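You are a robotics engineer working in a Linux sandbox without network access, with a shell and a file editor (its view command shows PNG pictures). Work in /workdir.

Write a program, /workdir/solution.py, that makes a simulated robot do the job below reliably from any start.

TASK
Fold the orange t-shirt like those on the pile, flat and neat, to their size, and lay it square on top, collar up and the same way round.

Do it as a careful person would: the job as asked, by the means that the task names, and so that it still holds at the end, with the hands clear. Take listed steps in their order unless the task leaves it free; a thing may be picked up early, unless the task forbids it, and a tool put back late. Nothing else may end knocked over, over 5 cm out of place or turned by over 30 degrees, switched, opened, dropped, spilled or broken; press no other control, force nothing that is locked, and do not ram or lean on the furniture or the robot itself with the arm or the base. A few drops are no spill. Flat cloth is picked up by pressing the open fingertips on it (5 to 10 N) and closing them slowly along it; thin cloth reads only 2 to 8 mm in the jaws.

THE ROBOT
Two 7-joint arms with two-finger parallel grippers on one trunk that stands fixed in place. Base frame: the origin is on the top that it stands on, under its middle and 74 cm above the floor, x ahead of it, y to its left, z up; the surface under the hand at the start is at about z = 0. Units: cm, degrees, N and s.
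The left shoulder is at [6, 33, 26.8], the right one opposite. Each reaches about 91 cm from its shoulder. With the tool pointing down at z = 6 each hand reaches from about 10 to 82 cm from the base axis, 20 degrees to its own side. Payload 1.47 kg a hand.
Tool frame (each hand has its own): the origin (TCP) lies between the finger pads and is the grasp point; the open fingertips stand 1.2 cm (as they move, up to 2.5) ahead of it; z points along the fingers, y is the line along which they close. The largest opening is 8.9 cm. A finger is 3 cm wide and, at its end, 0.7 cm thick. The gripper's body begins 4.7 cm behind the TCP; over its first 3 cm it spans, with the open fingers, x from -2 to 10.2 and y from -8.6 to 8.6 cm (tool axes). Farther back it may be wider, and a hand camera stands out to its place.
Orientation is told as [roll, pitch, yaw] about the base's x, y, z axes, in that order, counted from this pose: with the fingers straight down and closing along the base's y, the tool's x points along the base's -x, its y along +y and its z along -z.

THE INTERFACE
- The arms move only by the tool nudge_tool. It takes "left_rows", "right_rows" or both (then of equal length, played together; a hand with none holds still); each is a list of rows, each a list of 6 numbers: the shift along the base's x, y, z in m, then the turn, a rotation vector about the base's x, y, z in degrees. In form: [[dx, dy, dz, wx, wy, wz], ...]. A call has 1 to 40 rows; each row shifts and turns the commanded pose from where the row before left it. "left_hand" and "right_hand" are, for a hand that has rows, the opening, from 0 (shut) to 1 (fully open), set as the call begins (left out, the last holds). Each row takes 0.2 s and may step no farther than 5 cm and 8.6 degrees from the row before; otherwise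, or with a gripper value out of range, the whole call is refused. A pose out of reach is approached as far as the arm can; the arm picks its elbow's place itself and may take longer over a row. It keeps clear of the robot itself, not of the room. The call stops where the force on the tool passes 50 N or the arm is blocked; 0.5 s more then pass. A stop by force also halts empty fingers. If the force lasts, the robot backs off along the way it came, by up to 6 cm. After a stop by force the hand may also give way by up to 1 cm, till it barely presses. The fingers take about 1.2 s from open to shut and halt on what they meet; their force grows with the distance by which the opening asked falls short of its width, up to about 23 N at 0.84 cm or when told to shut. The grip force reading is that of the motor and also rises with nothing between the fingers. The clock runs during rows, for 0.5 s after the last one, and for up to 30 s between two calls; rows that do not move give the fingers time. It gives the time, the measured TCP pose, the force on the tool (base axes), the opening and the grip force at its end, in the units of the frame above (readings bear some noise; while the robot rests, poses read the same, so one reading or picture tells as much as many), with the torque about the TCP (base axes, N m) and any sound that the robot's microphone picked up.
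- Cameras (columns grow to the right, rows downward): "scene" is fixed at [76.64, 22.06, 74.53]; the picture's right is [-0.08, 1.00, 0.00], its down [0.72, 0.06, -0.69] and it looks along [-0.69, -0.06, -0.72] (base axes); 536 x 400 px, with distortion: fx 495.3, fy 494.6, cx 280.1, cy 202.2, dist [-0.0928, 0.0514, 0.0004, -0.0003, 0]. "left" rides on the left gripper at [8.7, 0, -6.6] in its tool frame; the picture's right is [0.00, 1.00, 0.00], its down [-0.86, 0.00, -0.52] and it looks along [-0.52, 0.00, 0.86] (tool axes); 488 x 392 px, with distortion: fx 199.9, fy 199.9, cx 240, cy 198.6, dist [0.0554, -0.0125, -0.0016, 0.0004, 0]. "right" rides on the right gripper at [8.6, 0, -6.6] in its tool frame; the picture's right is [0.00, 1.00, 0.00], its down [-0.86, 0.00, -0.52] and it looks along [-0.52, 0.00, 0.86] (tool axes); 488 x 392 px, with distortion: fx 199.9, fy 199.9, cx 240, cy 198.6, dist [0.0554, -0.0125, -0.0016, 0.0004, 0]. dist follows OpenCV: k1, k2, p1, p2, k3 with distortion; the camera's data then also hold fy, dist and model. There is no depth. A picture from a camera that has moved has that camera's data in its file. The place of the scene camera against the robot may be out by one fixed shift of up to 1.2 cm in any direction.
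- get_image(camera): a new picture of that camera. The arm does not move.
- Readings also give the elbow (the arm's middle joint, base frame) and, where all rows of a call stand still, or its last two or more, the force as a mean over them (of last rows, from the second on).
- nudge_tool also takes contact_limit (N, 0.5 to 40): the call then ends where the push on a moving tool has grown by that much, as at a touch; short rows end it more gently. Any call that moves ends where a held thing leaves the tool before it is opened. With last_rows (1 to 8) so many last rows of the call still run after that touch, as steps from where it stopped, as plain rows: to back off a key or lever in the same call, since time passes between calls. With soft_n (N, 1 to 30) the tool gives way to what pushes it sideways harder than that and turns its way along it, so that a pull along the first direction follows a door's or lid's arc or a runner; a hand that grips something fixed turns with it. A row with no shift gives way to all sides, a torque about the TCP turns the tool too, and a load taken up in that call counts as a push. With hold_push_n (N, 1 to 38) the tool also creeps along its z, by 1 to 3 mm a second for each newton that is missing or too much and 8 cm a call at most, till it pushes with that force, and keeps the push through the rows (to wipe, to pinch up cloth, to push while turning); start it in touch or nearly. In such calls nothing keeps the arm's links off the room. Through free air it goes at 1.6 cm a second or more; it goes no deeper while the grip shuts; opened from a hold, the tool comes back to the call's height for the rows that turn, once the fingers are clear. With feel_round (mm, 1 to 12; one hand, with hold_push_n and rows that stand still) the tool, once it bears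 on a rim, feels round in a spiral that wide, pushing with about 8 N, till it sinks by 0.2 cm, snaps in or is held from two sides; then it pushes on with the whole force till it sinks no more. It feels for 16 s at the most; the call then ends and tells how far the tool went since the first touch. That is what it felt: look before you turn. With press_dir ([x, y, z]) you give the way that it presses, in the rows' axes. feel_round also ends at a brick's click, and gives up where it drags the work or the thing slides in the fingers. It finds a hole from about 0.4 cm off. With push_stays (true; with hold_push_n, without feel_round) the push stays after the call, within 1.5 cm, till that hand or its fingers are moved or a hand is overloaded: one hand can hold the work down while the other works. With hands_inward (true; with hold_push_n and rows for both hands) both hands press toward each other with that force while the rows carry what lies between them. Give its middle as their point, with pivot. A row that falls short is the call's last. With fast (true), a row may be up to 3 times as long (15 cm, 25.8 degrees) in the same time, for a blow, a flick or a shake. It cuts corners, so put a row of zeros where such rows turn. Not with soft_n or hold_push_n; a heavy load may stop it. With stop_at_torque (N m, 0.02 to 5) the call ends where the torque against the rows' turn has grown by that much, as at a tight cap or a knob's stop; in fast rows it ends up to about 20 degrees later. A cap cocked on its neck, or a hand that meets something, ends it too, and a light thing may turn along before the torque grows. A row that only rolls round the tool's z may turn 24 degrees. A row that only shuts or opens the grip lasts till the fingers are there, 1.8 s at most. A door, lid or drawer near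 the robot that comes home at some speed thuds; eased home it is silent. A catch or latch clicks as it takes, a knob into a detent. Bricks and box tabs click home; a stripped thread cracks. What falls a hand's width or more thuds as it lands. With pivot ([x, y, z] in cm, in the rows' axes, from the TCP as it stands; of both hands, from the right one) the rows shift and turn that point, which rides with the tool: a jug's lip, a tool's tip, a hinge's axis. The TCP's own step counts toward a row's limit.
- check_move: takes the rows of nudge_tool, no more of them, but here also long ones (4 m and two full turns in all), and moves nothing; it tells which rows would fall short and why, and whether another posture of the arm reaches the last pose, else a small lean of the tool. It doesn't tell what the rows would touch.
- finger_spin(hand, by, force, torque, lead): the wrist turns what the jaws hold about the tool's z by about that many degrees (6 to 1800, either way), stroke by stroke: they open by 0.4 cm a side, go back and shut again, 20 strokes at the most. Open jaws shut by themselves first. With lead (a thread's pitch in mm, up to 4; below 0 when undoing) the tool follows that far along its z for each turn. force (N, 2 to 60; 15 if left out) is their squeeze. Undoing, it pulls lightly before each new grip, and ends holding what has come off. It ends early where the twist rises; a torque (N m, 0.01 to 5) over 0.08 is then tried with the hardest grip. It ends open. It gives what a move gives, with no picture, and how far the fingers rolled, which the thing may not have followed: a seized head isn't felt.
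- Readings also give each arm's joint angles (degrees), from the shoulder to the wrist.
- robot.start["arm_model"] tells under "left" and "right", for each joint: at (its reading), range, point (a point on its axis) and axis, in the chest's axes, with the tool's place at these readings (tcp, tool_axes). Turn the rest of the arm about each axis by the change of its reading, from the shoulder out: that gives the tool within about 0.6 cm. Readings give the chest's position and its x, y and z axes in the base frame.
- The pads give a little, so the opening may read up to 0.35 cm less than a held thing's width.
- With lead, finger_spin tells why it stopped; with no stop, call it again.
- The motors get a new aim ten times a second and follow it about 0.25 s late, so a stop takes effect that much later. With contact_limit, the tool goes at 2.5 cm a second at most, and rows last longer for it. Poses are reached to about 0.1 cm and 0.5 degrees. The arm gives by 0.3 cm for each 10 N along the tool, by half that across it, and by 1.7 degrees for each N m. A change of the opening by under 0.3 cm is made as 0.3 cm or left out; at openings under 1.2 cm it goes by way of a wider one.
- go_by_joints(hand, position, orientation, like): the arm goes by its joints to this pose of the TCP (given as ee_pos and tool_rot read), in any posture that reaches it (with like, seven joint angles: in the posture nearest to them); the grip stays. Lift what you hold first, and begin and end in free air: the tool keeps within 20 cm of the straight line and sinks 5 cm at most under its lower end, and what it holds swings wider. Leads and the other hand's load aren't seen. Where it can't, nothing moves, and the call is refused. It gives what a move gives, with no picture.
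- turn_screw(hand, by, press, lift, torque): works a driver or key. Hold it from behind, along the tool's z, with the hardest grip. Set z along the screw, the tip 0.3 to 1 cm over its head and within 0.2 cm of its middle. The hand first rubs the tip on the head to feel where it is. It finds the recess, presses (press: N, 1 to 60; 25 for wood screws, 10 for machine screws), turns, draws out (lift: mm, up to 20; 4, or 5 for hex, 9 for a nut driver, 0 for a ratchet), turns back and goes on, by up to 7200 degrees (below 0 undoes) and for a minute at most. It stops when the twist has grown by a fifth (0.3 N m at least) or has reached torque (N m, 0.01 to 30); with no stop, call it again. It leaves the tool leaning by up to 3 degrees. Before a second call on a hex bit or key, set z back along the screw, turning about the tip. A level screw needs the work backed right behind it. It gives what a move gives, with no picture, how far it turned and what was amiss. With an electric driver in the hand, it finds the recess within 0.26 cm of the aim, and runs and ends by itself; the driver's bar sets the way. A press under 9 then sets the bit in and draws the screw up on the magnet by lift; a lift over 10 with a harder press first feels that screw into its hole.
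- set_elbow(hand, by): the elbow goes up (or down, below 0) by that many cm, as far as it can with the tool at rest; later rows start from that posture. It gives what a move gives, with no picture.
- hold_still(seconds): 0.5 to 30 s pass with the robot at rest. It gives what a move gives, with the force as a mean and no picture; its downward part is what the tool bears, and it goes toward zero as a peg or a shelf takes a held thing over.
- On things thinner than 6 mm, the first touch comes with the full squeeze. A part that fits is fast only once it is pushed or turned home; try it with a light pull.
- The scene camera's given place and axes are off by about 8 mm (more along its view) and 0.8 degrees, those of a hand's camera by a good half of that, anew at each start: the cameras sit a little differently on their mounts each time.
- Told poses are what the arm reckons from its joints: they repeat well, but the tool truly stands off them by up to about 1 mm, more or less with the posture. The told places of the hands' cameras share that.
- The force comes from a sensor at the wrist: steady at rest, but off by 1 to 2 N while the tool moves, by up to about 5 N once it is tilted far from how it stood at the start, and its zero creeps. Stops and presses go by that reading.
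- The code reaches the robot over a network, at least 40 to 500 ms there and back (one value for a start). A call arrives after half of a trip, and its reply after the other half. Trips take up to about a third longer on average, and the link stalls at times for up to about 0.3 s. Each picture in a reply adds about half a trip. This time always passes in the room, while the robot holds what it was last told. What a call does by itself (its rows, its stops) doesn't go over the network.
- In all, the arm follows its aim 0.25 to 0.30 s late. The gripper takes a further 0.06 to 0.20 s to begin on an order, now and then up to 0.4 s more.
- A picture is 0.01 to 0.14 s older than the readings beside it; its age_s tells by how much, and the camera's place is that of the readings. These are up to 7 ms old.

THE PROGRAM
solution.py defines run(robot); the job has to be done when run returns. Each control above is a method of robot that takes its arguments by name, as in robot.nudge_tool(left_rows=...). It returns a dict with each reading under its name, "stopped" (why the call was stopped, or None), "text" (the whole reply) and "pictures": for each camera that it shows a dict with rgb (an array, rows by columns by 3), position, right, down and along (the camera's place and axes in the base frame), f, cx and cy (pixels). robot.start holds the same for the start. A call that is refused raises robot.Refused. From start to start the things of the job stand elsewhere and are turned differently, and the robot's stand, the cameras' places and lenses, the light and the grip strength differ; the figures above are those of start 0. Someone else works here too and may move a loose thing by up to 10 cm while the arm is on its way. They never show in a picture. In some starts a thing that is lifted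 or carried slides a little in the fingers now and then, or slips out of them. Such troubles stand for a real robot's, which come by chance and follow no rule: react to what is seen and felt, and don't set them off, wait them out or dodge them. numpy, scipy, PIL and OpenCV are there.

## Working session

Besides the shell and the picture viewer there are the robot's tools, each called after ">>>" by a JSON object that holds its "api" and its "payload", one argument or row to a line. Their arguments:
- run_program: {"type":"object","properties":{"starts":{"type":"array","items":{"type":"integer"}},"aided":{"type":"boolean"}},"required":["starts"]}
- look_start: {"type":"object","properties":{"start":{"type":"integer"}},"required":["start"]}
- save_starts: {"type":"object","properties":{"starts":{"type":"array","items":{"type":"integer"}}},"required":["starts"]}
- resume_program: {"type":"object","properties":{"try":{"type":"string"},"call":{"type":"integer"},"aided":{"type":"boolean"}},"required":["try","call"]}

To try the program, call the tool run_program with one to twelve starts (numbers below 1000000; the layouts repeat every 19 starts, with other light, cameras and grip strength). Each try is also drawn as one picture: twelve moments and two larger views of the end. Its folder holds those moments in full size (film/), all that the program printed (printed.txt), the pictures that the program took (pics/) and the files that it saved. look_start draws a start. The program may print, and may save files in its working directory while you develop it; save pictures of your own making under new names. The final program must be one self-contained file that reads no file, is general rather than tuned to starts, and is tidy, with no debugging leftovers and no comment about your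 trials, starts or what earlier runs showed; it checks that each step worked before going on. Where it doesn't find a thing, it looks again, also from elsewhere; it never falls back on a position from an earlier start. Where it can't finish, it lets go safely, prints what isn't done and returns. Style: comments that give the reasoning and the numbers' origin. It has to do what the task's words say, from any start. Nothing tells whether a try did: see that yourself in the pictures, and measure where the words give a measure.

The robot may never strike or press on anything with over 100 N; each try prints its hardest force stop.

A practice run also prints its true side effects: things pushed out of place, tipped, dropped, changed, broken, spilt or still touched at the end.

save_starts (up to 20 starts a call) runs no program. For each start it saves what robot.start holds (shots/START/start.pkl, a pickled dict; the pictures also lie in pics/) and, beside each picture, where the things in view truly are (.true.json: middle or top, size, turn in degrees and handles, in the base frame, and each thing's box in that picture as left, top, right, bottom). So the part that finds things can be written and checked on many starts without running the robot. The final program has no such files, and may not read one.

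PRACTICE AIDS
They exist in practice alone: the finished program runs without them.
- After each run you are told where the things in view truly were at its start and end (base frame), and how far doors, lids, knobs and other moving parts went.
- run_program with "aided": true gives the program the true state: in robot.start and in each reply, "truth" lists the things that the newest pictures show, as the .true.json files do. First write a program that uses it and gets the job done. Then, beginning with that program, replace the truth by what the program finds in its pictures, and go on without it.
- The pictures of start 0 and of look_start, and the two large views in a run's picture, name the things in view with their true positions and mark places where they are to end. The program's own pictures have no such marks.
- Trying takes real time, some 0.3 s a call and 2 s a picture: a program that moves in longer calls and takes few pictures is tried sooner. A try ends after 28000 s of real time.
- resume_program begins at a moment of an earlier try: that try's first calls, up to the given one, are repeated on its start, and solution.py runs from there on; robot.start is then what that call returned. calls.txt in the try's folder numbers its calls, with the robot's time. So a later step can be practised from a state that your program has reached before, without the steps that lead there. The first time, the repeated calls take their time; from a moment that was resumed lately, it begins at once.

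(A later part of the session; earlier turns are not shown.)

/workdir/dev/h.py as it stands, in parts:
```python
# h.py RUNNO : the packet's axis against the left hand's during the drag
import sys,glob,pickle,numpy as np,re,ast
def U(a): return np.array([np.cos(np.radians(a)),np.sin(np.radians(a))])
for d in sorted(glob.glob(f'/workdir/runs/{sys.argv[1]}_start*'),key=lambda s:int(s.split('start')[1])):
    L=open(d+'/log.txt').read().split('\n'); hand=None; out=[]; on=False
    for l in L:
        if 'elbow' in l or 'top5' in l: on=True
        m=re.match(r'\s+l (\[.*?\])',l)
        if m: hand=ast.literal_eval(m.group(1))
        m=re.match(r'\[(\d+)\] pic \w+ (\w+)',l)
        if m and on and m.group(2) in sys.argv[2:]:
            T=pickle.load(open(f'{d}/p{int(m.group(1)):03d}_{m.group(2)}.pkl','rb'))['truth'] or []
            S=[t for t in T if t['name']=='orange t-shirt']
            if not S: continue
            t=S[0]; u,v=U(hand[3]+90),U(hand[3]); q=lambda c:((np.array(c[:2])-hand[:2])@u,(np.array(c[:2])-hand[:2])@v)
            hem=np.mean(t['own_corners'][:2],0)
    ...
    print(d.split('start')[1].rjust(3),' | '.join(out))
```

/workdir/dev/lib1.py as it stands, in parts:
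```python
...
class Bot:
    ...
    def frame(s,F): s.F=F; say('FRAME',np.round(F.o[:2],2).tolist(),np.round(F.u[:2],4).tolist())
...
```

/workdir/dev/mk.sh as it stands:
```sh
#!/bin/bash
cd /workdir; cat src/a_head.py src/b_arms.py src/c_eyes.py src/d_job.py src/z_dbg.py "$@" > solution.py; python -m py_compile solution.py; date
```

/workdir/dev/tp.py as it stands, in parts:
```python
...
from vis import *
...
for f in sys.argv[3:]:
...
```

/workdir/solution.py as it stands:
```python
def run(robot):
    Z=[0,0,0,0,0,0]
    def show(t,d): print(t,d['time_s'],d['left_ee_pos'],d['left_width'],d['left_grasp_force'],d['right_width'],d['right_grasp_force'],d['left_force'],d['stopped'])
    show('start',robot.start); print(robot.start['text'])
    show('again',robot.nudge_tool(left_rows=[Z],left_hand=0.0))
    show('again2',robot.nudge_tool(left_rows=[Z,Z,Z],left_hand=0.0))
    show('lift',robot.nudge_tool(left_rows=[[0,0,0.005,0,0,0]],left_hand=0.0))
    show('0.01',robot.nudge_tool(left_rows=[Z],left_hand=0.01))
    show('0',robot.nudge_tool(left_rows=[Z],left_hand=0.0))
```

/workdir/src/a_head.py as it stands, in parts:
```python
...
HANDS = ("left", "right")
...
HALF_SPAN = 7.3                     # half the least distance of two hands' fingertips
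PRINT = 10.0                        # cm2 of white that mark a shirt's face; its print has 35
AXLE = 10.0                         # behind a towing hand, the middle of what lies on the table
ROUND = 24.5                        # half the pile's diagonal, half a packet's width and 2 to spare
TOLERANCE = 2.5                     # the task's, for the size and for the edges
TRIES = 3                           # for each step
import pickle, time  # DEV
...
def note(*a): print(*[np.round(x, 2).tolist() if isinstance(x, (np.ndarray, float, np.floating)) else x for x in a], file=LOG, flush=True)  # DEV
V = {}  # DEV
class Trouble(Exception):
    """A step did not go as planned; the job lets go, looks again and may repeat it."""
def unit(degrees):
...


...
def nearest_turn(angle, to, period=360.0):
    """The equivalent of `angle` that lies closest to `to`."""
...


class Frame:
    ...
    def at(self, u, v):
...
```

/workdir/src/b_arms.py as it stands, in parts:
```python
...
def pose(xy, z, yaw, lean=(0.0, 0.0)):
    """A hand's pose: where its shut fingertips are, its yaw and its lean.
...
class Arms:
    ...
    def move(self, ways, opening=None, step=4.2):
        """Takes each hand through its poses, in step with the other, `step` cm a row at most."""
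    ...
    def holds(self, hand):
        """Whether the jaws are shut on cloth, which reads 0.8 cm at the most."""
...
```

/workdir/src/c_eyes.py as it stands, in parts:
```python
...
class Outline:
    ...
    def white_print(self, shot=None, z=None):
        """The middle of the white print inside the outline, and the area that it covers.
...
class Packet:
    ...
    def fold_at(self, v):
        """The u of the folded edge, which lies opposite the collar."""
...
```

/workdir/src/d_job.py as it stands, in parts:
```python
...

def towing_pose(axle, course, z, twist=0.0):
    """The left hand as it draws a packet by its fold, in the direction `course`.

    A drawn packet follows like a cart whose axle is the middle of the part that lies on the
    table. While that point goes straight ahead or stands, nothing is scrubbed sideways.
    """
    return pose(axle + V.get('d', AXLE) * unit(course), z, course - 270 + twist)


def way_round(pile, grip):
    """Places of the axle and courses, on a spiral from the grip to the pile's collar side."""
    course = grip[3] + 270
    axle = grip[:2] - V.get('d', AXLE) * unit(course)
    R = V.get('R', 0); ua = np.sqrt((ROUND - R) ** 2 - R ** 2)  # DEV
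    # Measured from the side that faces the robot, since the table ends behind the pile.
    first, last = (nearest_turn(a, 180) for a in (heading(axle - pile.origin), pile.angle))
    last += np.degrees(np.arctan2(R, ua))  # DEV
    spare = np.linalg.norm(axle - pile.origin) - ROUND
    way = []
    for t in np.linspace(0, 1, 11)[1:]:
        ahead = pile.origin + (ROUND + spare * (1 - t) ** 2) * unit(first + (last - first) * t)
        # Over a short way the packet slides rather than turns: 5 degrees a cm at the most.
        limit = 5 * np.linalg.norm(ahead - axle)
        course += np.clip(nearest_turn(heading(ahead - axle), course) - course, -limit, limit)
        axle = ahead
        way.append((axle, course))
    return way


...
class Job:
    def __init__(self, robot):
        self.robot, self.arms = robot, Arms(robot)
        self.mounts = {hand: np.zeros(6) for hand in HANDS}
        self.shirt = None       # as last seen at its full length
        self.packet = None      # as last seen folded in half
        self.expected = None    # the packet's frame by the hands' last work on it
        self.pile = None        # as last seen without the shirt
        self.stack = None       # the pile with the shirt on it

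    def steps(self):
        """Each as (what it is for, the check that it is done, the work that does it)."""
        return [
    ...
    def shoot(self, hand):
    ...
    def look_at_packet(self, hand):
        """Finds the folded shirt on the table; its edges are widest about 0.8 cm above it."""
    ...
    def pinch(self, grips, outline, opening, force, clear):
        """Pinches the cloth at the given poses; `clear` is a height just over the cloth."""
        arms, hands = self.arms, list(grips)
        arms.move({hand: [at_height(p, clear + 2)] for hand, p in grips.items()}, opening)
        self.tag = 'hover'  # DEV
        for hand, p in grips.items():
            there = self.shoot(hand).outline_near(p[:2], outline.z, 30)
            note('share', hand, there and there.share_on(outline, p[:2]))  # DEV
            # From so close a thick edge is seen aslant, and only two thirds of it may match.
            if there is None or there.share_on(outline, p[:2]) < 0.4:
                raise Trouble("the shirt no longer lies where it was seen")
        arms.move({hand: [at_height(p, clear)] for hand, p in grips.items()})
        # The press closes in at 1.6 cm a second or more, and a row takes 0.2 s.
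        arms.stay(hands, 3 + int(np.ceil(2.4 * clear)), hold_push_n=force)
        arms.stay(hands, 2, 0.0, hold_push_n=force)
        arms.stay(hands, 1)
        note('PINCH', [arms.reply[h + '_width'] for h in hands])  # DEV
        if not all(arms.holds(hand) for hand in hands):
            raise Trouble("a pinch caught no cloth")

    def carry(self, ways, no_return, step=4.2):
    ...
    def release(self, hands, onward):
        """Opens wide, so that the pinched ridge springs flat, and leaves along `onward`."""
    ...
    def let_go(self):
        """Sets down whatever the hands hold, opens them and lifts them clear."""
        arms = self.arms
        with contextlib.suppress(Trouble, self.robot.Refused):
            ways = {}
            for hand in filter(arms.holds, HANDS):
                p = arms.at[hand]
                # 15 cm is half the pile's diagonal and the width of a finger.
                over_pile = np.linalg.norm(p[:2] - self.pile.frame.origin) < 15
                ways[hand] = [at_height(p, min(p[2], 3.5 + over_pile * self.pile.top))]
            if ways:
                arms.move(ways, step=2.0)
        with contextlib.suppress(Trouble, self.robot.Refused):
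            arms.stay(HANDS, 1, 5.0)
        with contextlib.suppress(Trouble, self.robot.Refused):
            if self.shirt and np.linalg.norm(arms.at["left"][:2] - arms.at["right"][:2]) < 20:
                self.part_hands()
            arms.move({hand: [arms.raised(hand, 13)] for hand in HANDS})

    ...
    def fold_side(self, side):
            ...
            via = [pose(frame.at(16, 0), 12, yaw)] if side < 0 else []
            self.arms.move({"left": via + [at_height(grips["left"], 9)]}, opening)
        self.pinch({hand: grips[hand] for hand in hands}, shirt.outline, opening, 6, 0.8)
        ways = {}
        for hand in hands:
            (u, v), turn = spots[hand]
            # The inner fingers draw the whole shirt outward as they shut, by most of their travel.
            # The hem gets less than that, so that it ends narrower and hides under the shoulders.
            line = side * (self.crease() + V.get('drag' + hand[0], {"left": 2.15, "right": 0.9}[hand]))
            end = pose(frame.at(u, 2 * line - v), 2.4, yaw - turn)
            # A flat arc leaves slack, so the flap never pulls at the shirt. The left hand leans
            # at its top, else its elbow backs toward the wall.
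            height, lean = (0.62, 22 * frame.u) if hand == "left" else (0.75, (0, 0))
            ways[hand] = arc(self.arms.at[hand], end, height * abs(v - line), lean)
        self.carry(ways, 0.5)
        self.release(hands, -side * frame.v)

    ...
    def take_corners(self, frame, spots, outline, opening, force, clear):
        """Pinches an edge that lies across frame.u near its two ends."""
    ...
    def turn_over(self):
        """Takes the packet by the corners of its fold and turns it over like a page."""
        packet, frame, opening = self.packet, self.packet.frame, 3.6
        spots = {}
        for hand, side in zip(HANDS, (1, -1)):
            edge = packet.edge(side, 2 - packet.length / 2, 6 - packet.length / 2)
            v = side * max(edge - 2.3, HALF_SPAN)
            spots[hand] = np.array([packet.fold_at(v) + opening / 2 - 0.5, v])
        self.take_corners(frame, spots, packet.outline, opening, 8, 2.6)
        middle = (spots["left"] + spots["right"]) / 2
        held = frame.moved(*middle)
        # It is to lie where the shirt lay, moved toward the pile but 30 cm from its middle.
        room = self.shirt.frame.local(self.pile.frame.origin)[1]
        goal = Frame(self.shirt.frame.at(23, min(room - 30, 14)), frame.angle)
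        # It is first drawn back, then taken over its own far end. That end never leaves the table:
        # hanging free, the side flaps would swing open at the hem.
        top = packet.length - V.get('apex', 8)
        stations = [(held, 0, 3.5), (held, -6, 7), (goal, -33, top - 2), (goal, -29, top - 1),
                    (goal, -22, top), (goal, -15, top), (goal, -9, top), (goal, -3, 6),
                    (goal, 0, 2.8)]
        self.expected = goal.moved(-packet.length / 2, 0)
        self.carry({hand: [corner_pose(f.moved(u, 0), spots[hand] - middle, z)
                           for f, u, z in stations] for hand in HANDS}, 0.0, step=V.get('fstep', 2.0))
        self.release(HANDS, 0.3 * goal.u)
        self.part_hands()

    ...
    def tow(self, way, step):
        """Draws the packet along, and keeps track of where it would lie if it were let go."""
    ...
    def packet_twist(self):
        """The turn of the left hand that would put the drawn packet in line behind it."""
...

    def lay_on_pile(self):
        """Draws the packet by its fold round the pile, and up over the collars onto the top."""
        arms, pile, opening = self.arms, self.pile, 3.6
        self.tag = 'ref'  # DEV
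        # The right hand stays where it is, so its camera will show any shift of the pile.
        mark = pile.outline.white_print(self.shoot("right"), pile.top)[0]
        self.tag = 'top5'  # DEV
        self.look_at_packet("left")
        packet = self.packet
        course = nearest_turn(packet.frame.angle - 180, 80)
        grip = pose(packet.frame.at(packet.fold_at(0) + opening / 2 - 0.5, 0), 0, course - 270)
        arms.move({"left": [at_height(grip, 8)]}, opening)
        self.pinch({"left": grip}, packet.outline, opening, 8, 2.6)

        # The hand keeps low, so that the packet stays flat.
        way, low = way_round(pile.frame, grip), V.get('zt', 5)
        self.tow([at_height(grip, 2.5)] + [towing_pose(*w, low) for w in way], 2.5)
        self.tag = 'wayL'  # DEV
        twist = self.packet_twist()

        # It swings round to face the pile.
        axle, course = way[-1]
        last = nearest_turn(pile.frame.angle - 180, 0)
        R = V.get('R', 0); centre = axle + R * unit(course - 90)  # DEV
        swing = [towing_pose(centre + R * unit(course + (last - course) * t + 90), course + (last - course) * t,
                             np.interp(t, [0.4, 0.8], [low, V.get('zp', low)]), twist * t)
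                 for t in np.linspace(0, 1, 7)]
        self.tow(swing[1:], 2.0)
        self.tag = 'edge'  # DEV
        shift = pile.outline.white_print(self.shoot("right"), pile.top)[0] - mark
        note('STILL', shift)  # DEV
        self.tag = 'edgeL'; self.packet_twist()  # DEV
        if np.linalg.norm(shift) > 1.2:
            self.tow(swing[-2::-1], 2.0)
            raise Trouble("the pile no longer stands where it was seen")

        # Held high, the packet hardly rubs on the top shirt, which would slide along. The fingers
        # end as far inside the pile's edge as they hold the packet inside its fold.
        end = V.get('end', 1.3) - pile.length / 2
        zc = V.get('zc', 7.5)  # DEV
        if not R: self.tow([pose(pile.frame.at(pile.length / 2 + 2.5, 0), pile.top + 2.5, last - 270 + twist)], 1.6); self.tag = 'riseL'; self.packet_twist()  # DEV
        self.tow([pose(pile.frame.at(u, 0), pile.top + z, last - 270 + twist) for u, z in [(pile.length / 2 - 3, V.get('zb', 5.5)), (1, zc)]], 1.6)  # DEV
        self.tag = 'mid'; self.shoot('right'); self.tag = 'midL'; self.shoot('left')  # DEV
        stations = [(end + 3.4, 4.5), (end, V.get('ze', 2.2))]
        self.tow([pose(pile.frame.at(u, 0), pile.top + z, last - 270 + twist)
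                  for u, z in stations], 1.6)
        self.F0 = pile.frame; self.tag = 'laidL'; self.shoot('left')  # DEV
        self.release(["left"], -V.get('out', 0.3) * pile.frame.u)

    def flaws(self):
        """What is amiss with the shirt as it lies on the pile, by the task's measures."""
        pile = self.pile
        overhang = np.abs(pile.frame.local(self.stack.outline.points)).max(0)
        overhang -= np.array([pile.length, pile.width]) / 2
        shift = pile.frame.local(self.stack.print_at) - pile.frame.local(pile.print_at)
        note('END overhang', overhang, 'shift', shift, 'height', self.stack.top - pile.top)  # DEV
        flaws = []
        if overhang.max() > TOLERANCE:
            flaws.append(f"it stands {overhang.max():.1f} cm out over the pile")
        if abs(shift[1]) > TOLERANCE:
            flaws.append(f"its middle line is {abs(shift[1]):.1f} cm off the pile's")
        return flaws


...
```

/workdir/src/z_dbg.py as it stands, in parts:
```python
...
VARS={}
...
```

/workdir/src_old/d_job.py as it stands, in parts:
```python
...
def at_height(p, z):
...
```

View /workdir/tmp/a.png

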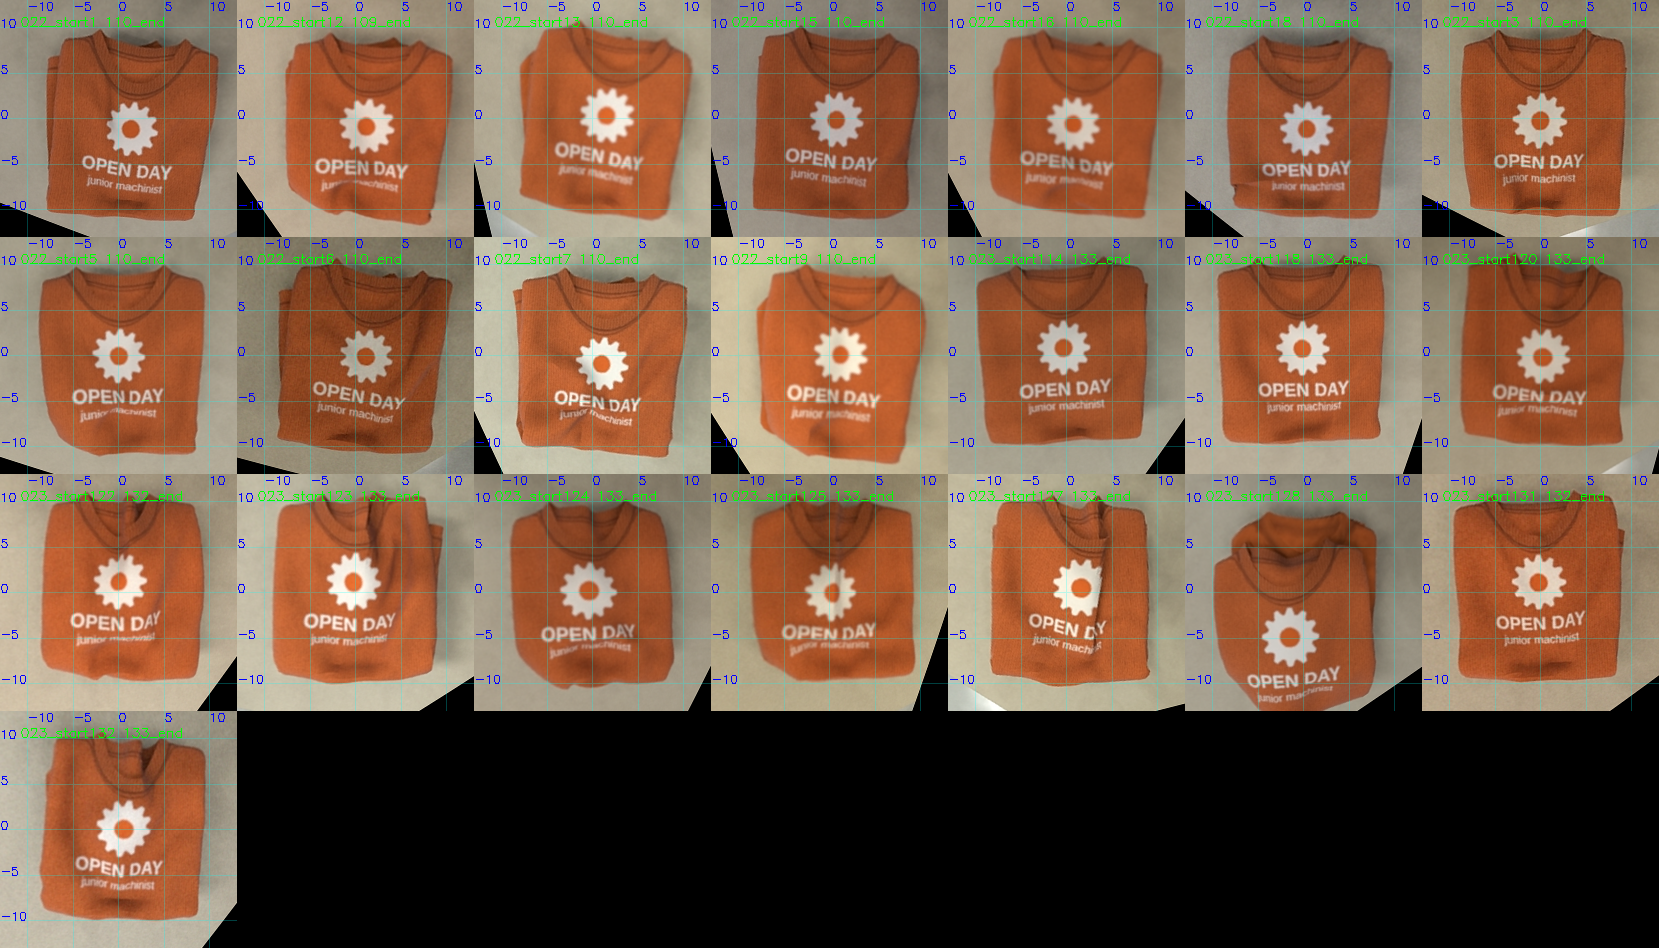

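```bash
cd /workdir; cat dev/s5.py; grep -E '^VAR|^\{|variant' runs/022_start*/log.txt | head -14; grep -n -E 'VARS|V\[' runs/022_start1/solution.py runs/023_start114/solution.py | head; python dev/h.py 022 hover wayL edgeL laidL midL; python dev/g.py 022 end
```

```text
def watch(j):
    j.arms.move({'right':[j.arms.raised('right',20),pose((58,8),30,-110,-60*unit(-110))]},8.9)
def drag(j,p):
    G=j.pile.frame; a=j.arms; T=j.pile_top; L=j.pile.length; F=p.frame; w=3.6
    h0=nearest_turn(F.angle-180,110); h1=nearest_turn(G.angle-180,-45)
    g=pose(F.at(p.fold_at(0)+w/2-0.5,0),0,h0-270)
    watch(j); a.right_left_elbow()
    a.move({'left':[at_height(g,8)]},w)
    j.pinch({'left':g},p.outline,w,8,2.6)
    d,zt,zp,zc=V.get('d',12),V.get('zt',2.5),V.get('zp',9),T+V.get('zc',5)
    A0=g[:2]-d*unit(h0); b0=nearest_turn(heading(A0-G.origin),200); r0=np.linalg.norm(A0-G.origin); r1=V.get('r1',25)
    t=np.linspace(0,1,41)
    pts=G.origin+(r1+(r0-r1)*(1-t)**2)[:,None]*unit(b0+(G.angle-b0)*t).T
    hs=np.degrees(np.unwrap(np.radians(heading(np.gradient(pts,axis=0).T)))); hs+=nearest_turn(hs[0],h0)-hs[0]
    hs=hs+(h0-hs[0])*np.clip(1-3*t,0,1)
    way=[pose(A+d*unit(h),zt,h-270) for A,h in list(zip(pts,hs))[::4]]
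    a.move({'left':way},step=2.5); j.shoot('right','way')
    way=[pose(pts[-1]+d*unit(h),zt+(zp-zt)*min(1,1.5*k),h-270) for k in np.linspace(0,1,7)[1:] for h in [hs[-1]+(h1-V.get('ov',0)-hs[-1])*k]]
    a.move({'left':way},step=2.0); j.shoot('right','edge'); j.shoot('left','edgeL')
    a.move({'left':[pose(G.at(u,0),z,h1-270) for u,z in [(L/2-2,zc),(0,zc)]]},step=1.6); j.shoot('right','mid')
    a.move({'left':[pose(G.at(u,0),z,h1-270) for u,z in [(-L/2+4,min(zc,T+4.5)),(-L/2+0.6,T+2.2)]]},step=1.6)
    j.F0=G; j.shoot('left','laidL')
    j.release(['left'],-G.u*0.3)
    a.move({'left':[a.raised('left',16),view_pose(G.origin,34,-270)]},8.9)
    o=j.shoot('left','end').outline_near(G.origin,T+0.8); q=G.local(o.points)
    note('END u',q[:,0].min(),q[:,0].max(),'v',q[:,1].min(),q[:,1].max()); j.shoot('right','endR')
runs/023_start114/solution.py:994:    _, hand, share = V['slip']
  1 hover n(18.4  0.7) h(16.5  0.6) c( 7.8  0.0) | edgeL n(13.2  2.5) h(11.3  2.0) c( 4.0  1.0) | laidL n(17.5  2.3) h(16.5  1.6) c( 7.6  0.8)
  3 hover n(18.7 -0.4) h(15.7  0.4) c( 8.0  0.1) | edgeL n(13.4 -0.4) h(10.5  0.6) c( 4.0  1.3) | laidL n(18.2  0.2) h(15.8  1.1) c( 7.7  0.5)
  5 hover n(19.0  0.2) h(15.8  0.4) c( 8.2 -0.0) | edgeL n(13.6 -1.3) h(10.2  1.0) c( 4.4  1.3) | laidL n(18.4 -0.1) h(15.8  0.4) c( 7.8  0.3)
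  6 hover n(18.6  0.3) h(15.7  0.8) c( 7.7 -0.1) | edgeL n(11.8  2.5) h( 9.1  2.5) c( 3.0  0.9) | laidL n(17.6  2.5) h(16.1  1.1) c( 7.5  0.3)
  7 hover n(18.5 -0.0) h(16.2  0.1) c( 7.9 -0.1) | edgeL n(12.3 -0.8) h(10.5 -0.8) c( 3.4  0.3) | laidL n(17.4  1.7) h(16.6  0.4) c( 7.6  0.5)
  8 
  9 hover n(19.3  0.6) h(15.1 -0.4) c( 8.1 -0.3) | edgeL n(14.5  3.7) h( 9.3  3.3) c( 4.2  2.5) | laidL n(18.1  2.3) h(14.5  1.4) c( 7.2  1.2)
 12 hover n(18.3 -0.3) h(16.2 -0.3) c( 7.8 -0.3) | edgeL n(13.0  1.4) h(10.7  1.5) c( 3.8  1.9) | laidL n(17.0  1.8) h(16.1  0.8) c( 7.2  1.0)
 13 hover n(18.7  0.2) h(15.2  0.1) c( 7.8 -0.0) | edgeL n(13.6  2.9) h( 9.9  2.6) c( 3.9  1.9) | laidL n(17.8  3.3) h(15.4  2.0) c( 7.4  1.0)
 15 hover n(18.8 -0.5) h(16.0  0.0) c( 8.2 -0.5) | edgeL n(10.9  2.2) h( 7.6  2.8) c( 2.4  1.3) | laidL n(18.2  1.6) h(16.0  0.8) c( 7.7  0.3)
 16 hover n(18.6  0.1) h(16.2  1.0) c( 7.9 -0.2) | edgeL n(13.9  0.9) h(11.6  1.8) c( 4.4  1.8) | laidL n(17.7  2.5) h(16.8  2.8) c( 7.8  1.1)
 18 hover n(17.8 -1.2) h(16.5  1.2) c( 7.6  0.0) | edgeL n(13.3 -0.3) h(12.0  2.0) c( 4.0  0.8) | laidL n(17.3  0.6) h(16.4  2.0) c( 7.3  0.7)
   1 end   a 109 c ( -1.3   0.9) neck (  8.7   2.4) hem (  7.4  -2.8) (  7.9   6.1) cor (  7.2  -8.2) (  7.2  10.6) ( -9.2  -7.5) (-10.3   7.6) top 9.4
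   3 end   a 116 c ( -1.4   0.6) neck (  9.2   0.3) hem (  7.4  -2.7) (  6.1   5.1) cor (  8.1  -8.3) (  8.6   8.6) ( -9.6  -6.9) ( -9.9   8.3) top 9.4
   5 end   a 107 c ( -1.1   0.2) neck (  9.6  -0.2) hem (  6.9  -4.4) (  7.0   5.1) cor (  8.5  -8.8) (  8.7   8.4) ( -8.5  -7.0) ( -9.5   7.8) top 10.0
   6 end   a 104 c ( -1.4   0.7) neck (  8.7   2.8) hem (  7.0  -3.4) (  7.2   6.3) cor (  9.2  -5.6) (  7.2  10.4) ( -8.8  -7.7) (-10.3   8.1) top 9.9
   7 end   a 155 c ( -1.6   0.6) neck (  8.3   1.7) hem (  7.7  -4.4) (  7.3   5.3) cor (  7.1  -8.9) (  7.3  10.0) ( -9.4  -7.3) (-10.4   8.3) top 10.0
   9 end   a 147 c ( -1.3   1.2) neck (  9.6   2.3) hem (  6.3  -2.6) (  5.8   5.5) cor (  9.5  -6.3) (  7.3  10.7) ( -7.4  -6.1) (-11.0   7.8) top 10.4
  12 end   a 145 c ( -1.4   1.1) neck (  8.5   1.9) hem (  7.9  -3.8) (  7.1   5.6) cor (  8.3  -6.8) (  6.9  10.3) ( -7.9  -6.4) (-11.0   7.3) top 10.1
  13 end   a 167 c ( -1.6   1.3) neck (  8.9   3.5) hem (  7.0  -1.5) (  6.1   5.9) cor (  9.6  -5.2) (  7.0  11.0) ( -8.2  -7.2) (-11.1   7.0) top 9.9
  15 end   a 167 c ( -1.4   0.1) neck (  9.1   1.5) hem (  7.3  -3.3) (  6.5   4.7) cor (  9.0  -7.2) (  7.2   9.6) ( -9.4  -8.2) ( -9.1   7.5) top 9.8
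  16 end   a 152 c ( -1.0   1.0) neck (  9.0   2.5) hem (  8.4  -1.6) (  7.7   7.2) cor (  9.4  -6.2) (  7.2  10.6) ( -7.9  -7.5) ( -9.5   8.7) top 9.8
  18 end   a 127 c ( -1.5   0.9) neck (  8.5   0.7) hem (  7.7  -1.4) (  7.6   5.5) cor (  7.4  -8.0) (  6.8  10.5) ( -9.3  -7.0) (-10.1   8.2) top 9.4
```

```bash
cd /workdir; tail -32 runs/022_start1/solution.py | cut -c1-250; for s in 1 3 5 6 7 9 12 13 15 16 18; do echo -n "$s: "; grep -E "^\{|^V " runs/022_start$s/log.txt | head -1; echo; done | grep -v '^$' | head -30
```

```text
    d,zt,zp,zc=V.get('d',12),V.get('zt',2.5),V.get('zp',9),T+V.get('zc',5)
    A0=g[:2]-d*unit(h0); b0=nearest_turn(heading(A0-G.origin),200); r0=np.linalg.norm(A0-G.origin); r1=V.get('r1',25)
    t=np.linspace(0,1,41)
    pts=G.origin+(r1+(r0-r1)*(1-t)**2)[:,None]*unit(b0+(G.angle-b0)*t).T
    hs=np.degrees(np.unwrap(np.radians(heading(np.gradient(pts,axis=0).T)))); hs+=nearest_turn(hs[0],h0)-hs[0]
    hs=hs+(h0-hs[0])*np.clip(1-3*t,0,1)
    way=[pose(A+d*unit(h),zt,h-270) for A,h in list(zip(pts,hs))[::4]]
    a.move({'left':way},step=2.5); j.shoot('right','way')
    way=[pose(pts[-1]+d*unit(h),zt+(zp-zt)*min(1,1.5*k),h-270) for k in np.linspace(0,1,7)[1:] for h in [hs[-1]+(h1-V.get('ov',0)-hs[-1])*k]]
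    a.move({'left':way},step=2.0); j.shoot('right','edge'); j.shoot('left','edgeL')
    a.move({'left':[pose(G.at(u,0),z,h1-270) for u,z in [(L/2-2,zc),(0,zc)]]},step=1.6); j.shoot('right','mid')
    a.move({'left':[pose(G.at(u,0),z,h1-270) for u,z in [(-L/2+4,min(zc,T+4.5)),(-L/2+0.6,T+2.2)]]},step=1.6)
    j.F0=G; j.shoot('left','laidL')
    j.release(['left'],-G.u*0.3)
    a.move({'left':[a.raised('left',16),view_pose(G.origin,34,-270)]},8.9)
    o=j.shoot('left','end').outline_near(G.origin,T+0.8); q=G.local(o.points)
    note('END u',q[:,0].min(),q[:,0].max(),'v',q[:,1].min(),q[:,1].max()); j.shoot('right','endR')
def run(robot):
    V.update(same=1,apex=-8,zc=7,zt=5)
    V.update({1:dict(),3:dict(zc=9),5:dict(zt=3),6:dict(zc=8,zp=11),7:dict(apex=-7,d=10),8:dict(apex=-9,zt=7),9:dict(d=14),12:dict(fstep=3.5),13:dict(),15:dict(apex=-9,zc=9,zp=12),
              16:dict(apex=-7,zt=3),18:dict(zc=6,zp=8)}.get(layout(robot),{}))
    j=Job(robot)
    try:
        j.survey(); j.F0=j.shirt.frame; j.measure_pile()
        W=j.pile.width+0.3
        for side in (1,-1):
            j.look_at_shirt('top%d'%(side<0)); j.fold_side(side,W/2)
        s=j.look_at_shirt('top2')
        p=j.look_at_packet(j.fold_in_half(20.5),s.frame.angle,'top3')
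        p=j.look_at_packet(*j.turn_over(p),'top4')
        drag(j,p)
    except Trouble as e: print('STOP',e); note('STOP',e)
1: 
3: 
5: 
6: 
7: 
9: 
12: 
13: 
15: 
16: 
18: 
```

```bash
cd /workdir; python dev/tp.py tmp/a.png 4 raw, runs/024_start{134,135,138,144}/*_wayL.pkl runs/024_start{134,135,138,144}/*_edge.pkl runs/024_start{134,135,138,144}/*_mid.pkl; python -c "
import cv2; i=cv2.imread('/workdir/tmp/a.png'); print(i.shape); cv2.imwrite('/workdir/tmp/a.png',cv2.resize(i,None,fx=0.8,fy=0.8,interpolation=cv2.INTER_AREA))"
```

```text
(1176, 1952, 3)
```

View /workdir/tmp/a.png

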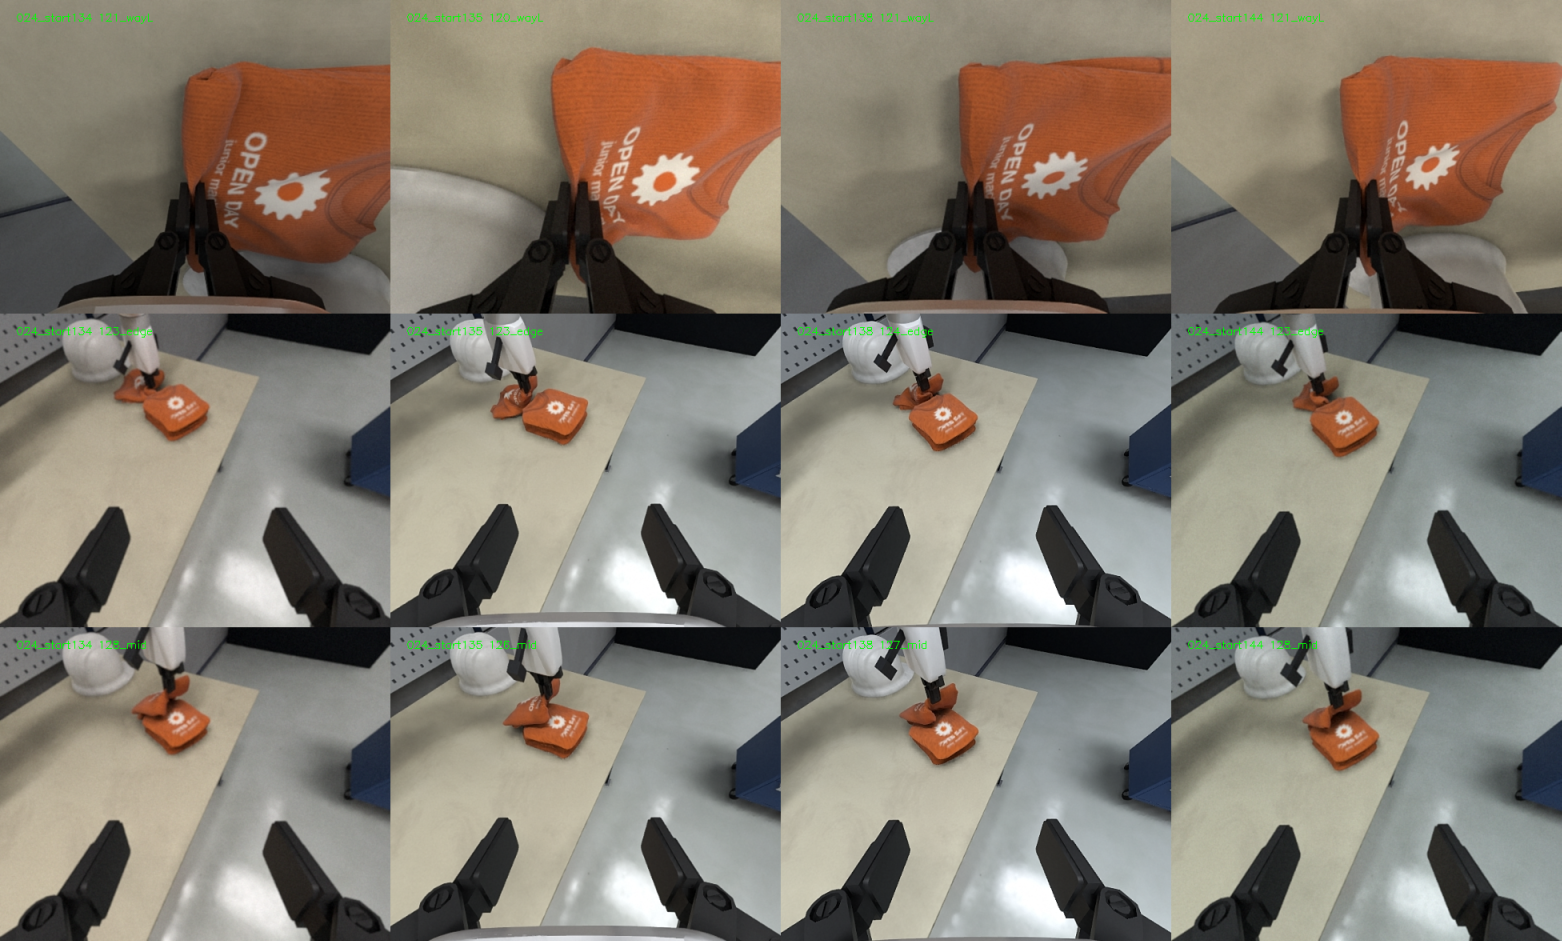

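```bash
cd /workdir; cp -r src src_024; python - <<'EOF'
import re
p='src/d_job.py'; s=open(p).read()
def rep(a,b):
    global s
    assert s.count(a)==1,(s.count(a),a)
    s=s.replace(a,b)
rep('''def towing_pose(axle, course, z, twist=0.0):''','''def towing_pose(axle, course, z, twist=0.0, pitch=0.0):''')
rep('''    return pose(axle + V.get('d', AXLE) * unit(course), z, course - 270 + twist)''',
'''    return pose(axle + AXLE * unit(course), z, course - 270 + twist, -pitch * unit(course))''')
rep('''    axle = grip[:2] - V.get('d', AXLE) * unit(course)
    R = V.get('R', 0); ua = np.sqrt((ROUND - R) ** 2 - R ** 2)  # DEV
''','''    axle = grip[:2] - AXLE * unit(course)
''')
rep('''    last += np.degrees(np.arctan2(R, ua))  # DEV
''','')
rep('''        self.stack = None       # the pile with the shirt on it
''','''        self.stack = None       # the pile with the shirt on it
        self.squeeze = 0.0      # the highest grip force that a pinch has read
        self.poor_grips = 0     # how often the packet's corners had to be let go again
''')
rep('''        if not all(arms.holds(hand) for hand in hands):
            raise Trouble("a pinch caught no cloth")
''','''        self.squeeze = max(self.squeeze, *(arms.reply[hand + "_grasp_force"] for hand in hands))
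        if not all(arms.holds(hand) for hand in hands):
            raise Trouble("a pinch caught no cloth")
''')
rep('''                ways[hand] = [at_height(p, min(p[2], 3.5 + over_pile * self.pile.top))]
''','''                # Fingers that opened while they pressed would push the top ply into wrinkles.
                ways[hand] = [at_height(p, 2.6 + over_pile * self.pile.top)]
''')
rep('''        packet, frame, opening = self.packet, self.packet.frame, 3.6
''','''        packet, frame = self.packet, self.packet.frame
''')
rep('''            spots[hand] = np.array([packet.fold_at(v) + opening / 2 - 0.5, v])
        self.take_corners(frame, spots, packet.outline, opening, 8, 2.6)
''','''            spots[hand] = np.array([packet.fold_at(v) + FOLD_INSET, v])
        self.take_corners(frame, spots, packet.outline, FOLD_OPENING, 8, 2.6)
        # The eight plies of a corner read 0.6 cm. With fewer, or without the full squeeze, a side
        # flap may fall open; but the last try is made with whatever the fingers have.
        reply = self.arms.reply
        firm = all(reply[hand + "_width"] >= 0.5 and reply[hand + "_grasp_force"] > 0.8 * self.squeeze
                   for hand in HANDS)
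        firm = firm and self.poor_grips >= V.get('regrip', 0)  # DEV
        if not firm and self.poor_grips < TRIES - 1:
            self.poor_grips += 1
            raise Trouble("a pinch did not take all plies of the fold")
''')
a=s.index('    def lay_on_pile(self):'); b=s.index('    def flaws(self):')
s=s[:a]+'''    def lay_on_pile(self):
        """Draws the packet by its fold round the pile, and up over the collars onto the top."""
        arms, pile = self.arms, self.pile
        self.tag = 'ref'  # DEV
        # The right hand stays where it is, so its camera will show any shift of the pile.
        mark = pile.outline.white_print(self.shoot("right"), pile.top)[0]
        self.tag = 'top5'  # DEV
        self.look_at_packet("left")
        packet = self.packet
        course = nearest_turn(packet.frame.angle - 180, 80)
        grip = pose(packet.frame.at(packet.fold_at(0) + FOLD_INSET, 0), 0, course - 270)
        arms.move({"left": [at_height(grip, 8)]}, FOLD_OPENING)
        self.pinch({"left": grip}, packet.outline, FOLD_OPENING, 8, 2.6)

        # The hand keeps low, so that the packet stays flat, and rises at the end to see all of it.
        way = way_round(pile.frame, grip)
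        heights = [5] * (len(way) - 2) + [6.5, 8]
        self.tow([at_height(grip, 2.5)] + [towing_pose(*w, z) for w, z in zip(way, heights)], 2.5)
        self.tag = 'wayL'  # DEV
        twist = self.packet_twist()

        # It swings round to face the pile. Held lower, the fold's drooping corners would rub and
        # roll under; held much higher, the packet would sag into a pleat along its middle.
        axle, course = way[-1]
        last = nearest_turn(pile.frame.angle - 180, 0)
        pitch = V.get('pitch', 0)
        swing = [towing_pose(axle, course + (last - course) * t,
                             np.interp(t, [0, 0.7], [8, V.get('zp', 9)]), twist * t, pitch * t)
                 for t in np.linspace(0, 1, 7)]
        self.tow(swing[1:], 2.0)
        self.tag = 'edge'  # DEV
        shift = pile.outline.white_print(self.shoot("right"), pile.top)[0] - mark
        note('STILL', shift)  # DEV
        self.tag = 'edgeL'; self.packet_twist()  # DEV
        if np.linalg.norm(shift) > 1.2:
            self.tow(swing[-2::-1], 2.0)
            raise Trouble("the pile no longer stands where it was seen")

        # Held high, the packet hardly rubs on the top shirt, which would slide along. The fingers
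        # end as far inside the pile's edge as they hold the packet inside its fold.
        end, zc = V.get('end', 1.3) - pile.length / 2, V.get('zc', 8.5)
        stations = [(pile.length / 2 - 2, zc), (0, zc), (end + 3.4, 4.5), (end, 2.2)]
        way = [pose(pile.frame.at(u, 0), pile.top + z, last - 270 + twist, pitch * pile.frame.u)
               for u, z in stations]
        self.tow(way[:2], 1.6); way = way[2:]; self.tag = 'mid'; self.shoot('right'); self.tag = 'midL'; self.shoot('left')  # DEV
        self.tow(way, 1.6)
        self.F0 = pile.frame; self.tag = 'laidL'; self.shoot('left')  # DEV
        self.release(["left"], -0.3 * pile.frame.u)

'''+s[b:]
rep('''        if abs(shift[1]) > TOLERANCE:
            flaws.append(f"its middle line is {abs(shift[1]):.1f} cm off the pile's")
''','''        if np.abs(shift).max() > TOLERANCE:
            flaws.append(f"its print is {np.abs(shift).max():.1f} cm off that of the pile")
''')
rep('{"left": 2.15, "right": 0.9}','{"left": 2.0, "right": 0.9}')
open(p,'w').write(s)
p='src/a_head.py'; s=open(p).read()
rep('AXLE = 10.0 ','AXLE = 11.5 ')
rep('TRIES = 3 ','TRIES = 4 ')
rep('''PRINT = 10.0 ''','''FOLD_OPENING = 4.3                  # astride a packet's fold, which spreads by 1 cm when pressed:
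FOLD_INSET = 1.0                    # one finger is then 3.15 cm inside it, the other 1.15 outside
PRINT = 10.0 ''')
open(p,'w').write(s)
EOF
cat > tmp/r.py <<'EOF'
for k in (9,13,2,14): VARS[k]=dict(zp=9)
for k in (10,12,8,18): VARS[k]=dict(zp=9,pitch=30)
for k in (16,11,5,1): VARS[k]=dict(zp=10.5)
for k in (2,8,5): VARS[k]['regrip']=1
EOF
dev/mk.sh tmp/r.py; python -c "
print([s%19 for s in (142,146,135,147,143,145,141,151,149,144,138,134)])"
```

```text
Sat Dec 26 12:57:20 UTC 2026
[9, 13, 2, 14, 10, 12, 8, 18, 16, 11, 5, 1]
```

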